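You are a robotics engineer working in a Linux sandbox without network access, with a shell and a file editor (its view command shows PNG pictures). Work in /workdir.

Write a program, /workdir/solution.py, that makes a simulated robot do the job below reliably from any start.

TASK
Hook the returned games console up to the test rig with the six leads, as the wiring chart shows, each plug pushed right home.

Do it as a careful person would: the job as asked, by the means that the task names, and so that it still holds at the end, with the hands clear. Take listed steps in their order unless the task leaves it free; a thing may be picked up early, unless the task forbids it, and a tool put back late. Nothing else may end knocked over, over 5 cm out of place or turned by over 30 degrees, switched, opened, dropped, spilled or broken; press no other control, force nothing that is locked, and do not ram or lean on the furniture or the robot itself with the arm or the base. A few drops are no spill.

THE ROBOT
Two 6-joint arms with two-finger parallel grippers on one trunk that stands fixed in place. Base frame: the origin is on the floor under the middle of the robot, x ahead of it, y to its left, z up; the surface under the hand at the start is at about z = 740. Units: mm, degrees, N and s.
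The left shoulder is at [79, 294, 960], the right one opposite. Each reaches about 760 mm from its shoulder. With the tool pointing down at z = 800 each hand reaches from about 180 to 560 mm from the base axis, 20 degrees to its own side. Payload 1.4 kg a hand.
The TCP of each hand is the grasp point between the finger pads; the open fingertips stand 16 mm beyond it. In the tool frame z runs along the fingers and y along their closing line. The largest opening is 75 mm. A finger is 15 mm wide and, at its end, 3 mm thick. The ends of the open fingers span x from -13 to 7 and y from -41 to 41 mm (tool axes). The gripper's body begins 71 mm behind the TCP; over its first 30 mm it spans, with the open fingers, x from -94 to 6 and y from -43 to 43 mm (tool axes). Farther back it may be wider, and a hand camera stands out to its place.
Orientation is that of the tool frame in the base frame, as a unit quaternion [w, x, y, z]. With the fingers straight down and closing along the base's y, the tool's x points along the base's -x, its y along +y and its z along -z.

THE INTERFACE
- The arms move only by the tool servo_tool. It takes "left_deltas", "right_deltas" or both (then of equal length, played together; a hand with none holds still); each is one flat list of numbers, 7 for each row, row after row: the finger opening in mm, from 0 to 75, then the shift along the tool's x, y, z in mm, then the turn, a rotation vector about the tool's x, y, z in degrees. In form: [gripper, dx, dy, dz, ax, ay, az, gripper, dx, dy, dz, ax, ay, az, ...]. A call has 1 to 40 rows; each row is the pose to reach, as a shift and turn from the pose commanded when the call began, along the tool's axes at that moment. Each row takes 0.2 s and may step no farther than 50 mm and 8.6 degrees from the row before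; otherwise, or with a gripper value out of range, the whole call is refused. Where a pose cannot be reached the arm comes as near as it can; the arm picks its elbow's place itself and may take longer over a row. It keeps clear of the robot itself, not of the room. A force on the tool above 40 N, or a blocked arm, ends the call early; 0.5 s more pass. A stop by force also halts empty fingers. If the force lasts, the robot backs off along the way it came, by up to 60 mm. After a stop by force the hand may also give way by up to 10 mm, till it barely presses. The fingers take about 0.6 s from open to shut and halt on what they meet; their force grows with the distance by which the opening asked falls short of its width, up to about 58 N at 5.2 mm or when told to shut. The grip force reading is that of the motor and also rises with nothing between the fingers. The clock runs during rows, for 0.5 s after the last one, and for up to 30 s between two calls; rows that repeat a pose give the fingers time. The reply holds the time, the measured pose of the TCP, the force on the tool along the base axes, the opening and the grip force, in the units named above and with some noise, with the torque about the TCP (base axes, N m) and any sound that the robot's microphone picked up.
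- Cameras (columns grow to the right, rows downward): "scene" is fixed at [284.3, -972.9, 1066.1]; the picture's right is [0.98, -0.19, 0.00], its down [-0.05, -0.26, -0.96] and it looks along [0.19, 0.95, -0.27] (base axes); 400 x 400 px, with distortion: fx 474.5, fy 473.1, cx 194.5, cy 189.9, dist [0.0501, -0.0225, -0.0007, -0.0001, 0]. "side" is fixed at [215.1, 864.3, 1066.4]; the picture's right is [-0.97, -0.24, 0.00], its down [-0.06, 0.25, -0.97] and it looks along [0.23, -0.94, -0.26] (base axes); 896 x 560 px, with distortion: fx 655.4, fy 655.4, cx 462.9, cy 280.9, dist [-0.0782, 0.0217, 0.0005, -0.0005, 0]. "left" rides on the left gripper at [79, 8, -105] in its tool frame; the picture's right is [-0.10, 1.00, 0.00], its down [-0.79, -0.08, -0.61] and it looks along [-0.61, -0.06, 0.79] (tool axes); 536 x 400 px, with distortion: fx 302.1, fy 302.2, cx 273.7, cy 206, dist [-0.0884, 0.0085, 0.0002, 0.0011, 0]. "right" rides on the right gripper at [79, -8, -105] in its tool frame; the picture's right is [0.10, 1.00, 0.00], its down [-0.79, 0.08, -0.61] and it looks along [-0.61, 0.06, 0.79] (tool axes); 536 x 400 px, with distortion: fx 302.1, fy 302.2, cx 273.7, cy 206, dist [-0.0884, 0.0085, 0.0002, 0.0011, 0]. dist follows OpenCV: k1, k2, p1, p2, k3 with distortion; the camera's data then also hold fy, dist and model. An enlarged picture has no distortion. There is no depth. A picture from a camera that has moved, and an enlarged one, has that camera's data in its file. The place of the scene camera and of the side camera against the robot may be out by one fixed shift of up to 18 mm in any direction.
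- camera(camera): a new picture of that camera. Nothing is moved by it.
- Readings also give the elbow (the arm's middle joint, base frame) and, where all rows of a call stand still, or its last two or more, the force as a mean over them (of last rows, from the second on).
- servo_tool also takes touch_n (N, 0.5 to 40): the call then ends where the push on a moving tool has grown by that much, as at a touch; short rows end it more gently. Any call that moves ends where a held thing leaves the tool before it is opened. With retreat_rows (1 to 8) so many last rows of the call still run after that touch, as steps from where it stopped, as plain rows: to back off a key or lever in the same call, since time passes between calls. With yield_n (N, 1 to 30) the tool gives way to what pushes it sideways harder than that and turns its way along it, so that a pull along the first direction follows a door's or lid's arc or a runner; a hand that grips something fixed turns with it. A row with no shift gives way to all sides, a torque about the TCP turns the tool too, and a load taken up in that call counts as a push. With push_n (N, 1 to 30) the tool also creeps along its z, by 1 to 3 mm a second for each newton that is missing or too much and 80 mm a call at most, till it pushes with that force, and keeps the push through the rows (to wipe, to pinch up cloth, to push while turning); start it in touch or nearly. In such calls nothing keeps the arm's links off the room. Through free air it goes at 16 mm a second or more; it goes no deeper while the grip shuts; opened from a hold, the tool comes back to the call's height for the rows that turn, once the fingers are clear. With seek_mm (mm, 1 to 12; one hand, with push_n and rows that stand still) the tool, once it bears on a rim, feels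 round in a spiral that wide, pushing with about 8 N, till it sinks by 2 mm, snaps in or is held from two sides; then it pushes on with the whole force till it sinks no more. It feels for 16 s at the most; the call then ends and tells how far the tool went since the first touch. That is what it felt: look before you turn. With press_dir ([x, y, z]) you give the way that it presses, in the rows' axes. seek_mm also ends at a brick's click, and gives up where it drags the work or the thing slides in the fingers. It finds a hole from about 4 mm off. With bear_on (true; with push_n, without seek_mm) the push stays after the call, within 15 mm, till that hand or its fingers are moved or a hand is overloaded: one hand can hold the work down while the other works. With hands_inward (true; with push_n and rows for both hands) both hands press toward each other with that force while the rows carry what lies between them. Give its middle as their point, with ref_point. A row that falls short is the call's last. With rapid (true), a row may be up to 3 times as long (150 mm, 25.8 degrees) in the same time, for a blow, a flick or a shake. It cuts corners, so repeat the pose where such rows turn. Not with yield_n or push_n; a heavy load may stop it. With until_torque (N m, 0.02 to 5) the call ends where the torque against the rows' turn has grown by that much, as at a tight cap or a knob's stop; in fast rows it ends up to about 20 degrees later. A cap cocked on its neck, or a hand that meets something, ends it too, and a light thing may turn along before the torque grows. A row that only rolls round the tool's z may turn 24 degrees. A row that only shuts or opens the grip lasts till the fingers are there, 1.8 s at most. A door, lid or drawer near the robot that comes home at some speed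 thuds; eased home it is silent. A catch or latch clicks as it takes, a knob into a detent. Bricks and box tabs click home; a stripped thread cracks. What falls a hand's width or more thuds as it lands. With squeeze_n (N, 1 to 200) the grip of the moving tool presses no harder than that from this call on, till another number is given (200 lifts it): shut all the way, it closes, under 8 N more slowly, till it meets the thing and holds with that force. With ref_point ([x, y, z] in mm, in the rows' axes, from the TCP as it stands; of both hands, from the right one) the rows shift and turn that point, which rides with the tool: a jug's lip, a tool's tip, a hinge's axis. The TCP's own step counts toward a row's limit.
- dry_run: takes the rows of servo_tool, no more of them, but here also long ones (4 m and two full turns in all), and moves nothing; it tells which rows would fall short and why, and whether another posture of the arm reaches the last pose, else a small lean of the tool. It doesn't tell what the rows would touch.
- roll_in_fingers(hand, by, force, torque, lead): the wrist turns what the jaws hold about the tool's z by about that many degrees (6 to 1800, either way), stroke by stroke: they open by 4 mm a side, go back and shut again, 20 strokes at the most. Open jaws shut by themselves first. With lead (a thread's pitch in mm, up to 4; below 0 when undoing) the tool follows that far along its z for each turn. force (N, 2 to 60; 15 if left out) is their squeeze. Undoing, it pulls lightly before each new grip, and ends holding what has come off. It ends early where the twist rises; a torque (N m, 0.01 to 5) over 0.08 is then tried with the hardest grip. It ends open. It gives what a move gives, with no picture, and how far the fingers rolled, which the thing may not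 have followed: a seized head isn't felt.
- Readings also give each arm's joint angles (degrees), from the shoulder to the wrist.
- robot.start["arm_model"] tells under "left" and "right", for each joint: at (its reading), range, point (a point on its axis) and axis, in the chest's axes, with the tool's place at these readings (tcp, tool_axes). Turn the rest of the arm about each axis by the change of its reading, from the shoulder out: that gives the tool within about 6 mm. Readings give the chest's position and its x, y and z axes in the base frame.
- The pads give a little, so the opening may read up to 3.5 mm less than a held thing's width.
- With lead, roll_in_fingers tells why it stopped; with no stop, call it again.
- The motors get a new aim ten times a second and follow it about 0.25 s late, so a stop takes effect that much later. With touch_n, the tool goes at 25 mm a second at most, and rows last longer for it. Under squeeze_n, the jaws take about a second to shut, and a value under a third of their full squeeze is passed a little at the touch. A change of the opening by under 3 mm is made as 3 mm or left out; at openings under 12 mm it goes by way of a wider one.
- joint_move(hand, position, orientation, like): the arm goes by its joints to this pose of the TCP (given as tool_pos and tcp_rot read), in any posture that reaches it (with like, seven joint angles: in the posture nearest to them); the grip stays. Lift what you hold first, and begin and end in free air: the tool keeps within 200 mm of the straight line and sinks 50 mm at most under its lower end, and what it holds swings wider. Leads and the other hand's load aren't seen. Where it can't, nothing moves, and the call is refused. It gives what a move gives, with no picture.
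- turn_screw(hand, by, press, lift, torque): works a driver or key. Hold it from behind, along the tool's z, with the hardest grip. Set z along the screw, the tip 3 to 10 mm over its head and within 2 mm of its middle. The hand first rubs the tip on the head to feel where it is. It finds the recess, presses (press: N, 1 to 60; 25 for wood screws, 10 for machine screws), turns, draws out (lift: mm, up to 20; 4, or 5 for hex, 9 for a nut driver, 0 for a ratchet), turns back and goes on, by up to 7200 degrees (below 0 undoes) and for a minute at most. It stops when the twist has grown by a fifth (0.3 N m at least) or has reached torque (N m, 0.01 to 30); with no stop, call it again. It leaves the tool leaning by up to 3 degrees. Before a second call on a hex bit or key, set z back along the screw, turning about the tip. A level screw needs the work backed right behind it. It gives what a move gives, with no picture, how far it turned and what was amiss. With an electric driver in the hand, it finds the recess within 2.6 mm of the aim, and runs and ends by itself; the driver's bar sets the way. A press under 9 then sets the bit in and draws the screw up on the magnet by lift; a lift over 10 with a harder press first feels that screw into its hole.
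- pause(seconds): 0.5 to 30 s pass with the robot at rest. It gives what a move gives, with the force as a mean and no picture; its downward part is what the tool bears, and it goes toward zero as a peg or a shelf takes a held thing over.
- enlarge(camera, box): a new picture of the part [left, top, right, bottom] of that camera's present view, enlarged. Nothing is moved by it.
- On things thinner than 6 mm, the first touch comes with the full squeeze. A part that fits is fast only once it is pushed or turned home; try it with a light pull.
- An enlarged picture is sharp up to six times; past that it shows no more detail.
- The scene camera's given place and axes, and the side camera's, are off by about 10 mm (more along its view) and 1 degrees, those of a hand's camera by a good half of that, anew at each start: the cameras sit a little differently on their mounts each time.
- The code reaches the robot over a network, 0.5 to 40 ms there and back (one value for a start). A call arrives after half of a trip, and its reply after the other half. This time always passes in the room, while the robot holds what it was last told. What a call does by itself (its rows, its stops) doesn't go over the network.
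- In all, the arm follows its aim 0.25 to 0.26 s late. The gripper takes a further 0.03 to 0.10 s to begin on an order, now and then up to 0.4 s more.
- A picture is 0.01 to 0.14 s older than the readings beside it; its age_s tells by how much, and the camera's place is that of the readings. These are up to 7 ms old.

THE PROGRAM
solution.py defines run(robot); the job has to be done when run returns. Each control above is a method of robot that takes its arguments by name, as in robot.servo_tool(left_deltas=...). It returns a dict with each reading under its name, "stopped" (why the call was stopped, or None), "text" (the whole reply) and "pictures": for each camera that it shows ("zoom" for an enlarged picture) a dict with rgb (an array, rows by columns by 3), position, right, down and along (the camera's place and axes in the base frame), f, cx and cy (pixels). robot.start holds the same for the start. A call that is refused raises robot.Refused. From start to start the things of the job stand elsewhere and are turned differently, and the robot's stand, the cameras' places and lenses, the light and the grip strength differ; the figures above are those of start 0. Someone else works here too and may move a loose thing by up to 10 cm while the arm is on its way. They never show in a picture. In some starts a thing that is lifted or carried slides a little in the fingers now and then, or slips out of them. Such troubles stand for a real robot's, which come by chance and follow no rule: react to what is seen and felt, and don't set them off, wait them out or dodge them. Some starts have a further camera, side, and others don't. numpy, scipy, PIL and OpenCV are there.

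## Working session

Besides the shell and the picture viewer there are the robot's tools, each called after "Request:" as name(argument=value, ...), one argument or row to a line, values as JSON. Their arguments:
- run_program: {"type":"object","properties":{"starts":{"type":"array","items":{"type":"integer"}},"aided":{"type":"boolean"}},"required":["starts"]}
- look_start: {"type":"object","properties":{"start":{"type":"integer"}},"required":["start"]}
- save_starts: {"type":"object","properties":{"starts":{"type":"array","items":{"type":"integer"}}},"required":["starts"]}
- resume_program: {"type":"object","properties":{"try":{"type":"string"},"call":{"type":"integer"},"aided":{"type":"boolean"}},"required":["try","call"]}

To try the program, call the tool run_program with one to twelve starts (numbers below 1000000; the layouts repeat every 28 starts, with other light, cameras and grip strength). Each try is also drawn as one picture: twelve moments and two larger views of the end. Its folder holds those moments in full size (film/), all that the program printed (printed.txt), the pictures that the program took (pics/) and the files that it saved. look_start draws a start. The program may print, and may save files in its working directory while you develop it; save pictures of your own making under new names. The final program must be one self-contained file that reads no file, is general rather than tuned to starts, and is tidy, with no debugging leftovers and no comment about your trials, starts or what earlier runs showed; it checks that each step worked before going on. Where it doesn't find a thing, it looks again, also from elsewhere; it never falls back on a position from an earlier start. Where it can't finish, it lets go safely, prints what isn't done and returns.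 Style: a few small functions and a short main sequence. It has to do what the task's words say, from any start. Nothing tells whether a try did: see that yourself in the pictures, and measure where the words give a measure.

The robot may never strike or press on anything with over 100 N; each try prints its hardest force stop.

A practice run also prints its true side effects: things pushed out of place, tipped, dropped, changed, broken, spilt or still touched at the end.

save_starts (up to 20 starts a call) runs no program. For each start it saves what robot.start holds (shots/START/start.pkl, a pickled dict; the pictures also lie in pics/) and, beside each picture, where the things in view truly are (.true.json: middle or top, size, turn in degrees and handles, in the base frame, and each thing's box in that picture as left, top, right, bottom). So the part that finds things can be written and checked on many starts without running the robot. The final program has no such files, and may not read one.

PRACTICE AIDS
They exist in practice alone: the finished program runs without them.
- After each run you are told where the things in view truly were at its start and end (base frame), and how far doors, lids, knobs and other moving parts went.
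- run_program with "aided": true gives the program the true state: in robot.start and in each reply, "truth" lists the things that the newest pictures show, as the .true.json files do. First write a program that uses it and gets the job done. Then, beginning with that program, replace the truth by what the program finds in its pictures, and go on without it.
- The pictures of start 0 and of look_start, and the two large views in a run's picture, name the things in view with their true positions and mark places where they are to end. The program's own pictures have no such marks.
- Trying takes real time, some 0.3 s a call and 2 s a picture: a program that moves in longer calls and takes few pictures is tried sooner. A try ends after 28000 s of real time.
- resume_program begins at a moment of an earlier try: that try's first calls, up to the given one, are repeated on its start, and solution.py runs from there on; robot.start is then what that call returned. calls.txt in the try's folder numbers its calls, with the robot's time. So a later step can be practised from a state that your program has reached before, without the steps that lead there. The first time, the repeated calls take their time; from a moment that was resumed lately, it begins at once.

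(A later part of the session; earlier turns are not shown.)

```bash
cd /workdir; cat src/h_dock.py src/z_main.py
```

```text
# ---------------------------------------------------------------- plugging in

FAR, NEAR, STEADY = (24, (12, 12, 8, 1.5, 1.5, 3)), (8, (4, 4, 4, 0.7, 0.7, 0.7)), (4, (1.5, 1.5, 1.5, 0.3, 0.3, 0.3))
ASKEW = 24, (20, 20, 15, 4, 4, 5)
SLID = (5, 0.2, 1.5, 2.5, 4, 0.3), steps(range(-13, 14), pitches=range(-15, 16, 3))
TURNED = (1, 0.2, 0.7, 1.5, 3, 0.3), steps(pitches=range(-12, 13, 2))
MAYBE_IN, SURELY_IN, WELL_IN = 0.4, 1.6, 4  # depths of a tip in its hole; at the last the plug stays there by itself
PRESSED = {"console": (16, (8, 3, 2, 0.4, 0.6, 2)), "rig": (12, (4, 3, 2, 0.4, 0.6, 0.6))}


class Dock:
    """A socket and the hand that serves it.  Places are those of the held plug's tip in the socket's frame.

    The motors read the tool's turn wrongly by some degrees.  The face's seen turn tells by how much, so turns are
    reckoned from it, while shifts go along the base's axes, to which the boxes stand square.
    """

    def __init__(self, hand, socket):
        self.hand, self.socket, self.lead = hand, socket, socket.lead
        self.held, self.rest, self.home, self.tilt, self.roll = None, None, False, TILT, 0

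    @property
    def origin(self):
        return self.hand.faces[self.socket.face] + (0, self.socket.y, 0)

    @property
    def turn(self):
        return self.hand.turns[self.socket.face]

    def plan(self):
        """Lean the hand as much as the arm needs to reach the socket: sideways for a round tip, else forward."""
        for k in range(3):
            self.tilt, self.roll = (TILT, -13 * k * self.hand.sign) if len(self.lead.hole) == 1 else (TILT + 5 * k, 0)
            self.held = np.linalg.inv(hold_on(self.lead, tilt=self.tilt))
            if self.hand.can_reach(self.tool_for((self.lead.tip + 25, 0, 0))):
                break
        say('  plan', self.socket.label, self.tilt, self.roll)  # DEV

    def tip(self):
        return self.held @ pose((self.lead.tip, 0, -self.lead.glow))

    def tool_for(self, place, angles=(0, 0, 0)):
        square = pose(place, np.add(angles, (self.roll, 0, 0))) @ np.linalg.inv(self.tip())
        tool = self.turn @ square
        tool[:3, 3] = self.origin + square[:3, 3]
        return tool

    def where(self):
        square = self.turn.T @ self.hand.tool
        square[:3, 3] = self.hand.tool[:3, 3] - self.origin
        return (square @ self.tip())[:3, 3]

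    def frame(self, view):
        """Where the socket appears in a view."""
        return pose(view.tool[:3, 3]) @ self.turn @ pose(self.origin - view.tool[:3, 3])

    def see(self, reach, spread, least=4, view=None):
        """Look at the face again.  Tells whether enough of its marks were seen."""
        if view is None:
            view = self.hand.look()
            view.hide(apply(view.tool @ self.held, body_corners(self.lead, 0.5)))
        seen, count = fit_socket(view, self.socket, self.frame(view), spread, reach)
        say('  face', offset(self.frame(view), seen), count)  # DEV
        if count >= least:
            note_face(self.hand, view, self.socket, seen)
        return count >= least

    def line_up(self, place, within, tries):
        self.hand.line_up(self.tool_for(place), (18, 0, 0), within, tries)

    def aim(self, place, force=0.0, angles=(0, 0, 0)):
        return self.hand.aim_for(self.tool_for(place, angles), (force, 0, 0), self.tip()[:3, 3])

    def see_held(self, *searches):
        """Find how the plug sits between the pads, by the first of these searches that fits well."""
        hand, held, least = self.hand, self.held, 0.4
        check(grips(hand, self.lead), "the plug has slipped")
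        view = hand.look(apply(hand.tool @ held, (-10, 0, 0)), 30)
        for search in searches:
            plug, share = fit_plug(view, self.lead, view.tool @ held, *search, hand.bench, held=True)
            say('  held', offset(view.tool @ held, plug), share, 'w', hand.opening - self.lead.body[1])  # DEV
            if share > least:
                self.held, least = np.linalg.solve(view.tool, plug), share + 0.15
            if share > 0.6:
                break

    def back_off(self):
        self.hand.send(self.aim((-12, *self.where()[1:])), speed=120)


def inspect(dock):
    """Look at the socket with the open hand.  Gives the depth to which a plug's tip is in it, or None if it's empty."""
    hand, lead, face = dock.hand, dock.lead, dock.socket.face
    for x, y in ((-65, 0), (-85, -30), (-85, 30)):
        view = look_from(hand, dock.origin + (x, y, 68), TILT)
        if dock.see(24, (15, 15, 12, 2, 2, 3), 12, view) or dock.see(12, (5, 5, 5, 1, 1, 1.5), 6, view):
            view = hand.look(dock.origin - (12, 0, 0), 55)
            dock.see(*STEADY, view=view)
            hole = match_mark(view, dock.frame(view), dock.socket, marks(dock.socket)[0], 4, 0.3)
            if hole and hole[2] > 0.92:
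                say('  INSPECT', dock.socket.label, dock.home, 'empty', hole[2])  # DEV
                return None
            home = dock.frame(view) @ pose(turn=(dock.roll, 0, 0))
            plug, share = fit_plug(view, lead, home, (8, 1.2, 1, 2 + abs(dock.roll), 0.8, 2),
                                   steps(range(2 - lead.tip, 2), range(-2, 3), range(-2, 3)), hand.bench)
            say('  INSPECT', dock.socket.label, dock.home, offset(home, plug), share, 'hole', hole and round(float(hole[2]), 2))  # DEV
            if share > 0.63:
                return lead.tip + offset(home, plug)[0]
        elif y == 0 and not dock.home:
            find_face(hand, face, hand.faces[face])
    say('  INSPECT', dock.socket.label, dock.home, 'UNKNOWN')  # DEV
    return lead.tip if dock.home else None


def approach(dock):
    """Bring the lifted plug before its socket, turning it only when well off the boxes."""
    hand, ahead = dock.hand, dock.tool_for((-60, 0, 50))
    hand.send(pose((min(0, ahead[0, 3] - hand.aim[0, 3]), 0, 0)) @ hand.aim, ahead)
    dock.line_up((-35, 0, 28), 3, 4)
    dock.see_held(SLID)
    check(dock.see(*FAR, least=7) or dock.see(*NEAR, least=6) or dock.see(*ASKEW, least=8), "the socket isn't to be seen")
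    dock.line_up((-16, 0, 16), 2, 2)
    dock.see(*NEAR)


def come_to(dock, place, within):
    """Line the tip up at a place as the camera sees it."""
    for _ in range(4):
        dock.line_up(place, within, 4)
        if not dock.see(*STEADY):
            dock.see(*NEAR)
        say('  at', dock.where(), truth_near(dock))  # DEV
        if np.linalg.norm((dock.where() - place)[1:]) < 1.3 * within:
            break


def feel_face(dock):
    """Touch the face over the socket, to learn how far along the camera's line of sight the tip is."""
    come_to(dock, (-10, 0, 8), 1)
    dock.hand.send(dock.aim((2, 0, 8)), dock.aim((3.5, 0, 8), 3), speed=15, wait=1)
    dock.see(*NEAR)
    say('  TOUCH', dock.lead.name, dock.where(), truth_near(dock))  # DEV
    sight = apply(np.linalg.inv(dock.held), dock.hand.mount[:3, 3]) * (1, 0, 1)
    dock.held = dock.held @ pose(-dock.where()[0] * sight / sight[0])
    dock.see_held(TURNED, SLID)
    dock.back_off()


def is_in(dock, depth):
    return dock.where()[0] > depth and np.linalg.norm(dock.where()[1:]) < 3.4


def enter(dock, y, z):
    """Set the tip to the hole with this offset and press lightly."""
    come_to(dock, (-6, y, z), 0.5)
    stroke = [dock.aim((x, y, z)) for x in np.linspace(-6, 0.5, 5)]
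    dock.hand.send(*stroke[1:], *(dock.aim((0.5 + force / 5, y, z), force) for force in range(1, 11)), wait=1,
                   may_stop=True)
    dock.see(*PRESSED[dock.socket.face])
    dock.see_held(TURNED, SLID)
    say('  PECK', (y, z), dock.where(), truth_near(dock))  # DEV


def shove(dock, force, rock):
    """Push for a second while rocking the plug about its tip."""
    place = dock.where() + (3, 0, 0)
    aims = [dock.aim(place, max(5, share * force), swing * rock)
            for share, swing in ((0.55, 1), (1, 1), (1, 0.3), (1, -0.6), (1, -1), (0.55, -0.5), (0, 0))]
    dock.hand.send(*aims, speed=740, may_stop=True)


def push_home(dock):
    """Push ever harder till the plug snaps in, or has come out of the hole."""
    hand = dock.hand
    for force in (15, 21, 27, 33, 39):
        depth = MAYBE_IN if force == 15 else SURELY_IN
        for rock in (2 + force / 25) * np.eye(3):
            shove(dock, force, rock)
            if hand.stopped:
                dock.see(*PRESSED[dock.socket.face])
            say('  shove', force, rock.argmax(), dock.where(), hand.snapped, truth_near(dock))  # DEV
            if hand.snapped or not is_in(dock, depth):
                break
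        dock.see(*PRESSED[dock.socket.face])
        say('  PUSH', force, dock.where(), hand.snapped, truth_near(dock))  # DEV
        if hand.snapped or not is_in(dock, SURELY_IN):
            break
        dock.see_held(TURNED, SLID)


def plug_in(dock):
    """Bring the held plug to its socket and push it till it snaps home or stands well in."""
    hand, pushes = dock.hand, 0
    approach(dock)
    for y, z in ((0, 0), (0, 0), (0, 1.4), (0, -1.2), (1.2, 0), (-1.2, 0)):
        if y == z == 0:
            feel_face(dock)
        enter(dock, y, z)
        if is_in(dock, MAYBE_IN) and not hand.snapped:
            push_home(dock)
            pushes += 1
        if hand.snapped or pushes == 3 or is_in(dock, WELL_IN):
            break
        dock.back_off()


def push_again(dock, depth):
    """Grip a plug that stands part way in its socket afresh, and push it home."""
    hand, lead = dock.hand, dock.lead
    dock.plan()
    hand.grip = lead.body[1] + 16
    dock.line_up((depth - 10, 0, 35), 2, 2)
    dock.see(*NEAR)
    come_to(dock, (depth, 0, 0), 0.8)
    hand.send(hand.aim, grip=0, wait=3)
    check(grips(hand, lead), "the plug isn't squarely between the fingers")
    push_home(dock)


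def serve(dock, work, *arguments):
    """Work on a plug and note whether it snapped home.  One that won't stay in its socket is laid back on the bench."""
    hand = dock.hand
    hand.snapped = False
    with suppress(Setback):
        work(dock, *arguments)
    if hand.snapped:
        shove(dock, 18, np.zeros(3))  # a plug may snap in a little short of its stop
    hand.relax()
    dock.home = hand.snapped
    say('  DONE', dock.home, dock.where())  # DEV
    if not dock.home and not is_in(dock, WELL_IN) and hand.grip == 0 and hand.opening > 3:
        put_back(hand, dock.rest)


def truth_near(dock):  # DEV
    found = plugs_true(dock.hand.robot.last, dock.lead.name)  # DEV
    return [np.r_[c, (y + 180) % 360 - 180, t or 0] for c, y, t in found if np.linalg.norm(c - dock.hand.tool[:3, 3]) < 60]  # DEV


# ---------------------------------------------------------------- the job

Job = namedtuple("Job", "hand lead docks taken")  # taken: points on the bench that the other leads take up


def ports(job):
    return [dock.origin for dock in job.docks if dock.home]


def inner_first(hand, ends):
    return sorted(ends, key=lambda plug: plug[1, 3] * hand.sign)


def first_end_first(job, ends):
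    """A lead's ends in their order: the console's first, unless that leaves much slack or the other out of reach."""
    inner, outer = inner_first(job.hand, ends)
    spans = [np.linalg.norm(dock.origin - (70, 0, 0) - other[:3, 3]) for dock, other in zip(job.docks, (outer, inner))]
    dragged = outer @ pose((min(0, job.lead.cable - spans[0]), 0, 0))
    handy = job.hand.strain(dragged @ hold_on(job.lead)) < 8
    say('  ends', spans, job.hand.strain(dragged @ hold_on(job.lead)), job.hand.strain(outer @ hold_on(job.lead)))  # DEV
    return [inner, outer] if handy and spans[0] + 120 > spans[1] else [outer, inner]


def find_plug(job, attempt):
    """Go over one of the lead's loose plugs.  Gives its pose, and whether another cable runs along it."""
    plugs = loose_plugs(job.hand, survey(job.hand, (0, 20, -20)[attempt % 3]), job.lead, ports(job))
    if plugs and not ports(job):
        ends = first_end_first(job, both_ends(job.lead, plugs))
        plugs = ends + [plug for plug in plugs if not any(plug is end for end in ends)]
    for plug in [plug for plug in plugs if may_be_loose(job.hand, job.lead, plug, ports(job))][:4]:
        with suppress(Setback):
            say('  try', job.lead.name, plug[:2, 3], heading(plug))  # DEV
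            return hover(job.hand, job.lead, plug, ports(job))
    raise Setback("no loose plug is to be seen")


def freer_place(job, plug, pinch):
    """A pose near a plug's where it would lie handier for the arm and clearer of the boxes and the other cables.

    A rolled plug is to go well forward, to draw out the bends of its cable that keep it so.
    """
    def placed(shift, turn):
        return pose(spot + shift, (0, 0, turn)) @ pose(-spot) @ level(plug)

    def worth(move):
        (shift, turn), place, forward = move, placed(*move), move[0] @ plug[:3, 0]
        room = room_before_boxes(hand, apply(place, body_corners(lead, tip=lead.tip))).min()
        tug = sum(np.linalg.norm(spot + shift - port) - max(np.linalg.norm(spot - port), 0.9 * lead.cable)
                  for port in ports(job))
        return (min(clearance(job.taken, spot + shift), 32) + 2 * min(room, 28 + roll) - 3 * max(0, tug)
                - 2 * max(-5, hand.strain(place @ hold_on(lead))) - 2 * max(0, hand.strain(place @ pinch))
                - 0.15 * np.linalg.norm(shift) - 0.7 * abs(turn) + 0.25 * min(0, forward) + roll / 150 * forward)

    hand, lead, spot, roll = job.hand, job.lead, grip_spot(job.lead, plug), min(abs(marked_roll(plug)), 50)
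    shifts = [far * pose(turn=(0, 0, way))[:3, 0] for far in (25, 40, 55, 75) for way in range(0, 360, 30)]
    return placed(*max(itertools.product(shifts, (0, -35, 35)), key=worth))


def pull_clear(job, plug, attempt=0):
    """Draw a plug to a freer place by its cable and roll it flat on the way; one on edge either way round by turns."""
    hand, lead, plug = job.hand, job.lead, hover(job.hand, job.lead, plug, ports(job))[0]
    back = 12 if marked_roll(plug) else (12, 22, 32)[attempt % 3]
    if abs(roll_of(plug)) > 60 and attempt % 3 == 1:
        plug = plug @ pose(turn=(180, 0, 0))
    hold, room = plan_pinch(hand, lead, plug, back)
    check(hold is not None, "the plug is out of reach")
    place = freer_place(job, plug, hold)
    say('  PULL', lead.name, grip_spot(lead, plug)[:2], grip_spot(lead, place)[:2], int(heading(place) - heading(plug)), clearance(job.taken, grip_spot(lead, plug)), clearance(job.taken, grip_spot(lead, place)), hand.strain(plug @ hold_on(lead)), hand.strain(place @ hold_on(lead)))  # DEV
    close_on(hand, lead, plug, hold, room, 18, 20)
    goal = laid_flat(hand, hand.aim, plug, place)
    hand.send(pose((0, 0, 16)) @ hand.aim, pose((0, 0, 16)) @ goal, pose((0, 0, 4)) @ goal, speed=60)


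def fill(job, attempt):
    """Take a loose plug to an empty socket; where that fails, leave it ready for another try."""
    hand, (plug, covered) = job.hand, find_plug(job, attempt)
    dock = [dock for dock in job.docks if not dock.home][-1 if plug[1, 0] * hand.sign > 0 else 0]
    say('==', job.lead.name, dock.socket.label, plug[:2, 3], heading(plug))  # DEV
    if covered and attempt < 4:
        say('CROWDED covered')  # DEV
        job.taken.extend(lane([plug @ pose((x, 0, 0)) for x in (40, -100)]))
        return pull_clear(job, plug, attempt)
    dock.plan()
    try:
        dock.held = pick_up(hand, job.lead, plug, dock.tilt)
    except Crowded:
        say('CROWDED', sys.exc_info()[1])  # DEV
        let_go(hand)
        return pull_clear(job, plug, attempt)
    dock.rest = laid_flat(hand, pose((0, 0, -75)) @ hand.aim, plug, level(plug))
    serve(dock, plug_in)


def tend(job, attempt):
    """Look at a lead's two sockets and do the next thing that they need.  Tells whether both plugs were home."""
    for dock in job.docks:
        depth = inspect(dock)
        dock.home = dock.home and depth is not None
        if depth is not None and not dock.home and dock.rest is not None:
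            say('== again', dock.socket.label, depth)  # DEV
            serve(dock, push_again, depth)
            return False
    if all(dock.home for dock in job.docks):
        return True
    fill(job, attempt)
    return False


def connect(job, attempts):
    """Work on a lead till both of its plugs are seen home.  Tells whether they already were."""
    for attempt in attempts:
        with suppress(Setback):
            if tend(job, attempt):
                break
        let_go(job.hand)
    park(job.hand)
    return attempt == attempts[0]


def look_round(hands):
    """Learn how the cameras sit and find the boxes with each hand.  Gives each hand's views of the bench."""
    guess, views = np.array([535, -60, BENCH + SOCKET_HEIGHT]), {}
    for hand in hands.values():
        park(hand)
    for hand in hands.values():
        hand.find_fingertips([look_from(hand, (x, hand.sign * y, 880), -5) for x, y in ((355, 330), (380, 200), (368, 70))])
        check(find_face(hand, "rig", guess), "the rig isn't to be seen")
        guess = hand.faces["rig"]
        check(find_face(hand, "console", guess - (10, 0, 0)), "the console isn't to be seen")
        views[hand.side] = survey(hand)
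        park(hand)
    return views


def bow(one, other):
    """Points that a lead takes up when it's plugged into these two docks: its cable's bow, and room by its plugs."""
    half, turn = (one.origin - other.origin)[1] / 2, np.linspace(0, np.pi, 50)
    deep = np.sqrt(max(0, 2 * ((one.lead.cable + 6) / np.pi) ** 2 - half ** 2))
    cable = (one.origin + other.origin)[:2] / 2 + np.c_[-40 - deep * np.sin(turn), half * np.cos(turn)]
    return [*cable, *(dock.origin[:2] + (x, y) for dock in (one, other) for x in (-55, -35, -15) for y in (-14, 0, 14))]


def hooks(taken, docks, ends):
    """How many of a lead's ends would lie inside a bow and carry its cable along to a socket outside it."""
    def inside(point):
        return cv2.pointPolygonTest(cv2.convexHull(np.float32(taken)), point[:2].tolist(), False) > 0

    return sum(inside(grip_spot(dock.lead, plug)) and not inside(dock.origin - (30, 0, 0))
               for dock, plug in zip(docks, inner_first(docks[0].hand, ends)))


def hindrance(first, later, ends):
    """How much it hampers the work to plug in the first pair of docks before the later one."""
    def crowding(lead, taken, room):
        return sum(max(0, room - clearance(taken, grip_spot(lead, plug))) ** 2 for plug in ends[lead])

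    lead, taken, cable = later[0].lead, bow(*first), lane(ends[later[0].lead])
    detours = [sum(np.linalg.norm(dock.origin[:2] - (40, 0) - point) for dock in later) - lead.cable
               for point in taken if clearance(cable, point) < 7]
    inward = 0 < later[0].socket.y / first[0].socket.y < 1
    return (crowding(lead, taken, 40) + 8 * crowding(first[0].lead, cable, first[0].lead.body[1] / 2 + 16)
            + 0.1 * (max([40] + detours) - 40) ** 2 + 1500 * hooks(taken, later, ends[lead]) + 120 * inward)


def plan_jobs(docks, ends, under):
    """The leads in the order that takes the upper ones first and keeps each clearest of the other cables."""
    pairs = {lead: [dock for dock in docks if dock.lead is lead] for lead in LEADS}
    costs = {(a, b): hindrance(pairs[a], pairs[b], ends) + 1500 * ((a, b) in under)
             for a, b in itertools.permutations(LEADS, 2)}
    say('under', [(a.name, b.name) for a, b in under])  # DEV
    order = min(itertools.permutations(LEADS), key=lambda leads: sum(map(costs.get, itertools.combinations(leads, 2))))
    say('order', [lead.name for lead in order], [(a.name, b.name, int(costs[a, b])) for a, b in itertools.combinations(order, 2) if costs[a, b] > 150])  # DEV
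    return [Job(pairs[lead][0].hand, lead, pairs[lead], [point for first in order[:k] for point in bow(*pairs[first])])
            for k, lead in enumerate(order)]


def make_room(job, ends):
    """Draw this lead's plugs aside where an earlier lead's cable would come to lie over them."""
    covered = [plug for plug in ends[job.lead] if clearance(job.taken, grip_spot(job.lead, plug)) < 18]
    job.taken.extend(point for lead in LEADS if lead is not job.lead for point in lane(ends[lead]))
    for plug in covered:
        with suppress(Setback):
            say('== room', job.lead.name, plug[:2, 3])  # DEV
            pull_clear(job, plug)
        let_go(job.hand)
        park(job.hand)


def run(robot):
    hands = {side: Hand(robot, side) for side in ("left", "right")}
    docks = [Dock(hands[socket.lead.hand], socket) for socket in SOCKETS]
    with suppress(Setback):
        views = look_round(hands)
        ends = {lead: both_ends(lead, loose_plugs(hands[lead.hand], views[lead.hand], lead)) for lead in LEADS}
        jobs = plan_jobs(docks, ends, crossings(hands, views, ends))
        for job in jobs:
            make_room(job, ends)
        for first in range(0, 24, 6):
            untouched = [connect(job, range(first, first + 6)) for job in jobs]
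            say('seated', sum(dock.home for dock in docks))  # DEV
            if all(untouched):
                break
    for dock in docks:
        if not dock.home:
            print(f"Not done: the {dock.lead.name} plug isn't home in {dock.socket.label}.")
```

```bash
cd /workdir; cat harness.py ed.py sm.py; cat t107.py
```

```text
# ================================================================ dev harness
import sys, pickle, copy, traceback, time as _time
np.set_printoptions(precision=1, suppress=True, linewidth=200)
def _pack(r):
    r = dict(r); r['pictures'] = {k: dict(p, rgb=cv2.imencode('.png', p['rgb'], [cv2.IMWRITE_PNG_COMPRESSION, 1])[1].tobytes()) for k, p in r.get('pictures', {}).items()}
    return r
def _unpack(r):
    r = dict(r); r['pictures'] = {k: dict(p, rgb=cv2.imdecode(np.frombuffer(p['rgb'], np.uint8), 1)) for k, p in r.get('pictures', {}).items()}
    return r
def load_rec(path):
    out = []
    import glob
    for name in sorted(glob.glob(path + '/rec_*.pkl')):
        with open(name, 'rb') as f:
            while True:
                try: out.append(pickle.load(f))
                except EOFError: break
    return out
class EndOfRecord(BaseException): pass
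class FakeRefused(Exception): pass
BUDGET = 2600
class Proxy:
    def __init__(self, robot, replay=None, save=True):
        self.r = robot; self.n = 0; self.i = 0; self.old = []; self.truth = {}; self.info = {}; self.t = 0
        self.Refused = robot.Refused if robot else FakeRefused
        self.f = open('rec_000.pkl', 'wb') if save else None; self.part = 0
        if replay:
            rec = load_rec(replay[0]); self.old = [e for e in rec[1:] if e[0] <= replay[1]]; first = rec[0]; self.start = _unpack(first[3])
        else:
            self.start = robot.start; first = (0, 'start', {}, _pack(robot.start))
        self.put(first)
    def put(self, e):
        if self.f:
            pickle.dump(e, self.f); self.f.flush()
            if self.f.tell() > 25e6: self.f.close(); self.part += 1; self.f = open('rec_%03d.pkl' % self.part, 'wb')
    def __getattr__(self, name):
        def call(**kw):
            if self.i < len(self.old):
                e = self.old[self.i]; self.i += 1; self.n = e[0]
                assert e[1] == name, ('replay differs', e[0], e[1], name)
                self.put(e)
                if isinstance(e[3], str): raise self.Refused(e[3])
                r = _unpack(e[3])
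            else:
                if self.r is None: raise EndOfRecord()
                self.n += 1
                if self.n > BUDGET: say('seated? budget'); raise SystemExit
                try: r = getattr(self.r, name)(**kw)
                except self.Refused as x:
                    self.put((self.n, name, kw, str(x))); print('REFUSED', name, x); raise
                self.put((self.n, name, kw, _pack(r)))
            self.last = r; self.t = r.get('time', self.t)
            return r
        return call
    @property
    def live(self): return self.i >= len(self.old)
_main = run
PX = None
def say(*a):
    print('[%d %.0fs]' % (PX.n, PX.t), *[round(float(x), 2) if isinstance(x, (float, np.floating)) else x for x in a])
def plugs_true(reply, name):
    t = reply.get('truth'); t = t['things'] if isinstance(t, dict) else t or []
    return [(np.array(x['centre']), x.get('yaw', 0) + 90, x.get('tilt')) for x in t if x['name'] == name + ' plug']
def run(robot):
    global PX
    PX = Proxy(robot, globals().get('REPLAY'))
    try: _main(PX)
    except SystemExit: pass
    except Exception: print(traceback.format_exc())
_say = say
_LOG = []
def say(*a):
    line = '[%d %.0fs] ' % (PX.n, PX.t) + ' '.join(str(round(float(x), 2)) if isinstance(x, (float, np.floating)) else str(x) for x in a)
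    line = ' '.join(line.replace('array(', '').replace('np.float64', '').split()).replace('[ ', '[')
    _LOG.append(line)
    if PX.f:
        with open('log.txt', 'a') as f: f.write(line + '\n')
    if not PX.f and globals().get('LOUD') or 'seated' in line: print(line)

class suppress:
    def __init__(self, kind): self.kind = kind
    def __enter__(self): pass
    def __exit__(self, t, v, tb):
        if t and issubclass(t, self.kind):
            say('FAILED', tb.tb_frame.f_code.co_name, v); return True
def sub(f,a,b):
    f='src/'+f+'.py'; s=open(f).read(); assert s.count(a)==1,(f,a,s.count(a)); open(f,'w').write(s.replace(a,b))
def between(f,a,b,new):
    f='src/'+f+'.py'; s=open(f).read(); i=s.index(a); j=s.index(b,i+1) if b else len(s); open(f,'w').write(s[:i]+new+s[j:])
"""sm.py run [starts]: one line per job"""
import sys,re,glob
run=int(sys.argv[1]); dirs=[f'runs/{run:03d}_start{s}' for s in sys.argv[2:]] or sorted(glob.glob(f'runs/{run:03d}_start*'),key=lambda d:int(d.split('start')[1]))
for d in dirs:
    out=[];last=None
    for l in open(d+'/log.txt'):
        m=re.match(r'\[(\d+) \d+s\] (.*)',l); n,t=m.groups()
        if t.startswith('=='): w=t.split('[')[0].split()[1:]; out.append(f'|{n} '+(w[0][:3]+'.' if w[0] not in('again','room') else w[0].upper()+'.')+''.join(w[1:])); 
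        elif t.startswith('PECK'): out.append('p')
        elif t.startswith('PUSH'): out.append(t.split()[1]+('!' if 'True' in t else ''))
        elif t.startswith('DONE False'): out.append('X')
        elif t.startswith('CROWDED'): out.append('CROWD:'+t[8:22])
        elif t.startswith('FAILED'):
            k='F:'+t.split()[1][:4]+':'+' '.join(t.split()[2:])[:24]
            if out and out[-1].rstrip('+').endswith(k): out[-1]+='+'
            else: out.append(f'({n}){k}')
        elif 'UNKNOWN' in t: out.append('?'+''.join(t.split()[1:-2]))
        elif t.startswith('seated'): out.append('<'+t+'>')
    print(d[5:],' '.join(out)[:1500],'\n')
from gb import *
g=code(); S=pickle.load(open('grab/pick2.set','rb'))
def over(view, lead, plug, bench):
    length, width, height = lead.body
    xs, ys = g['grid'](np.arange(-length, 0, 0.5), np.arange(-width / 2, width / 2, 0.5))
    colours = view.sample(view.pixel(g['apply'](plug, np.stack([xs, ys, 0 * xs + height / 2], -1))))[0]
    likes=[g['likeness'](colours, other, bench) for other in g['LEADS'] if other is not lead] if lead in g['PLAIN'] else [1-g['likeness'](colours,lead,bench)]
    widths = (np.max(likes, 0) > 0.6).sum(0) / 2
    return ((widths > 3) & (widths < 8)).mean()
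for e in S:
    a=mkview(g,e['view']),lead(g,e['lead']),e['plug'],e['bench']; e['o']=g['cable_over'](*a); e['s']=over(*a)
S.sort(key=lambda e:-e['s'])
mont([draw(g,mkview(g,e['view']),lead(g,e['lead']),[e['plug']]) for e in S[:36]],'tmp/a.png',6,0.45,[f"{e['run'][1:]} {e['n']} {e['o']:.2f} {e['s']:.2f}" for e in S[:36]])
```

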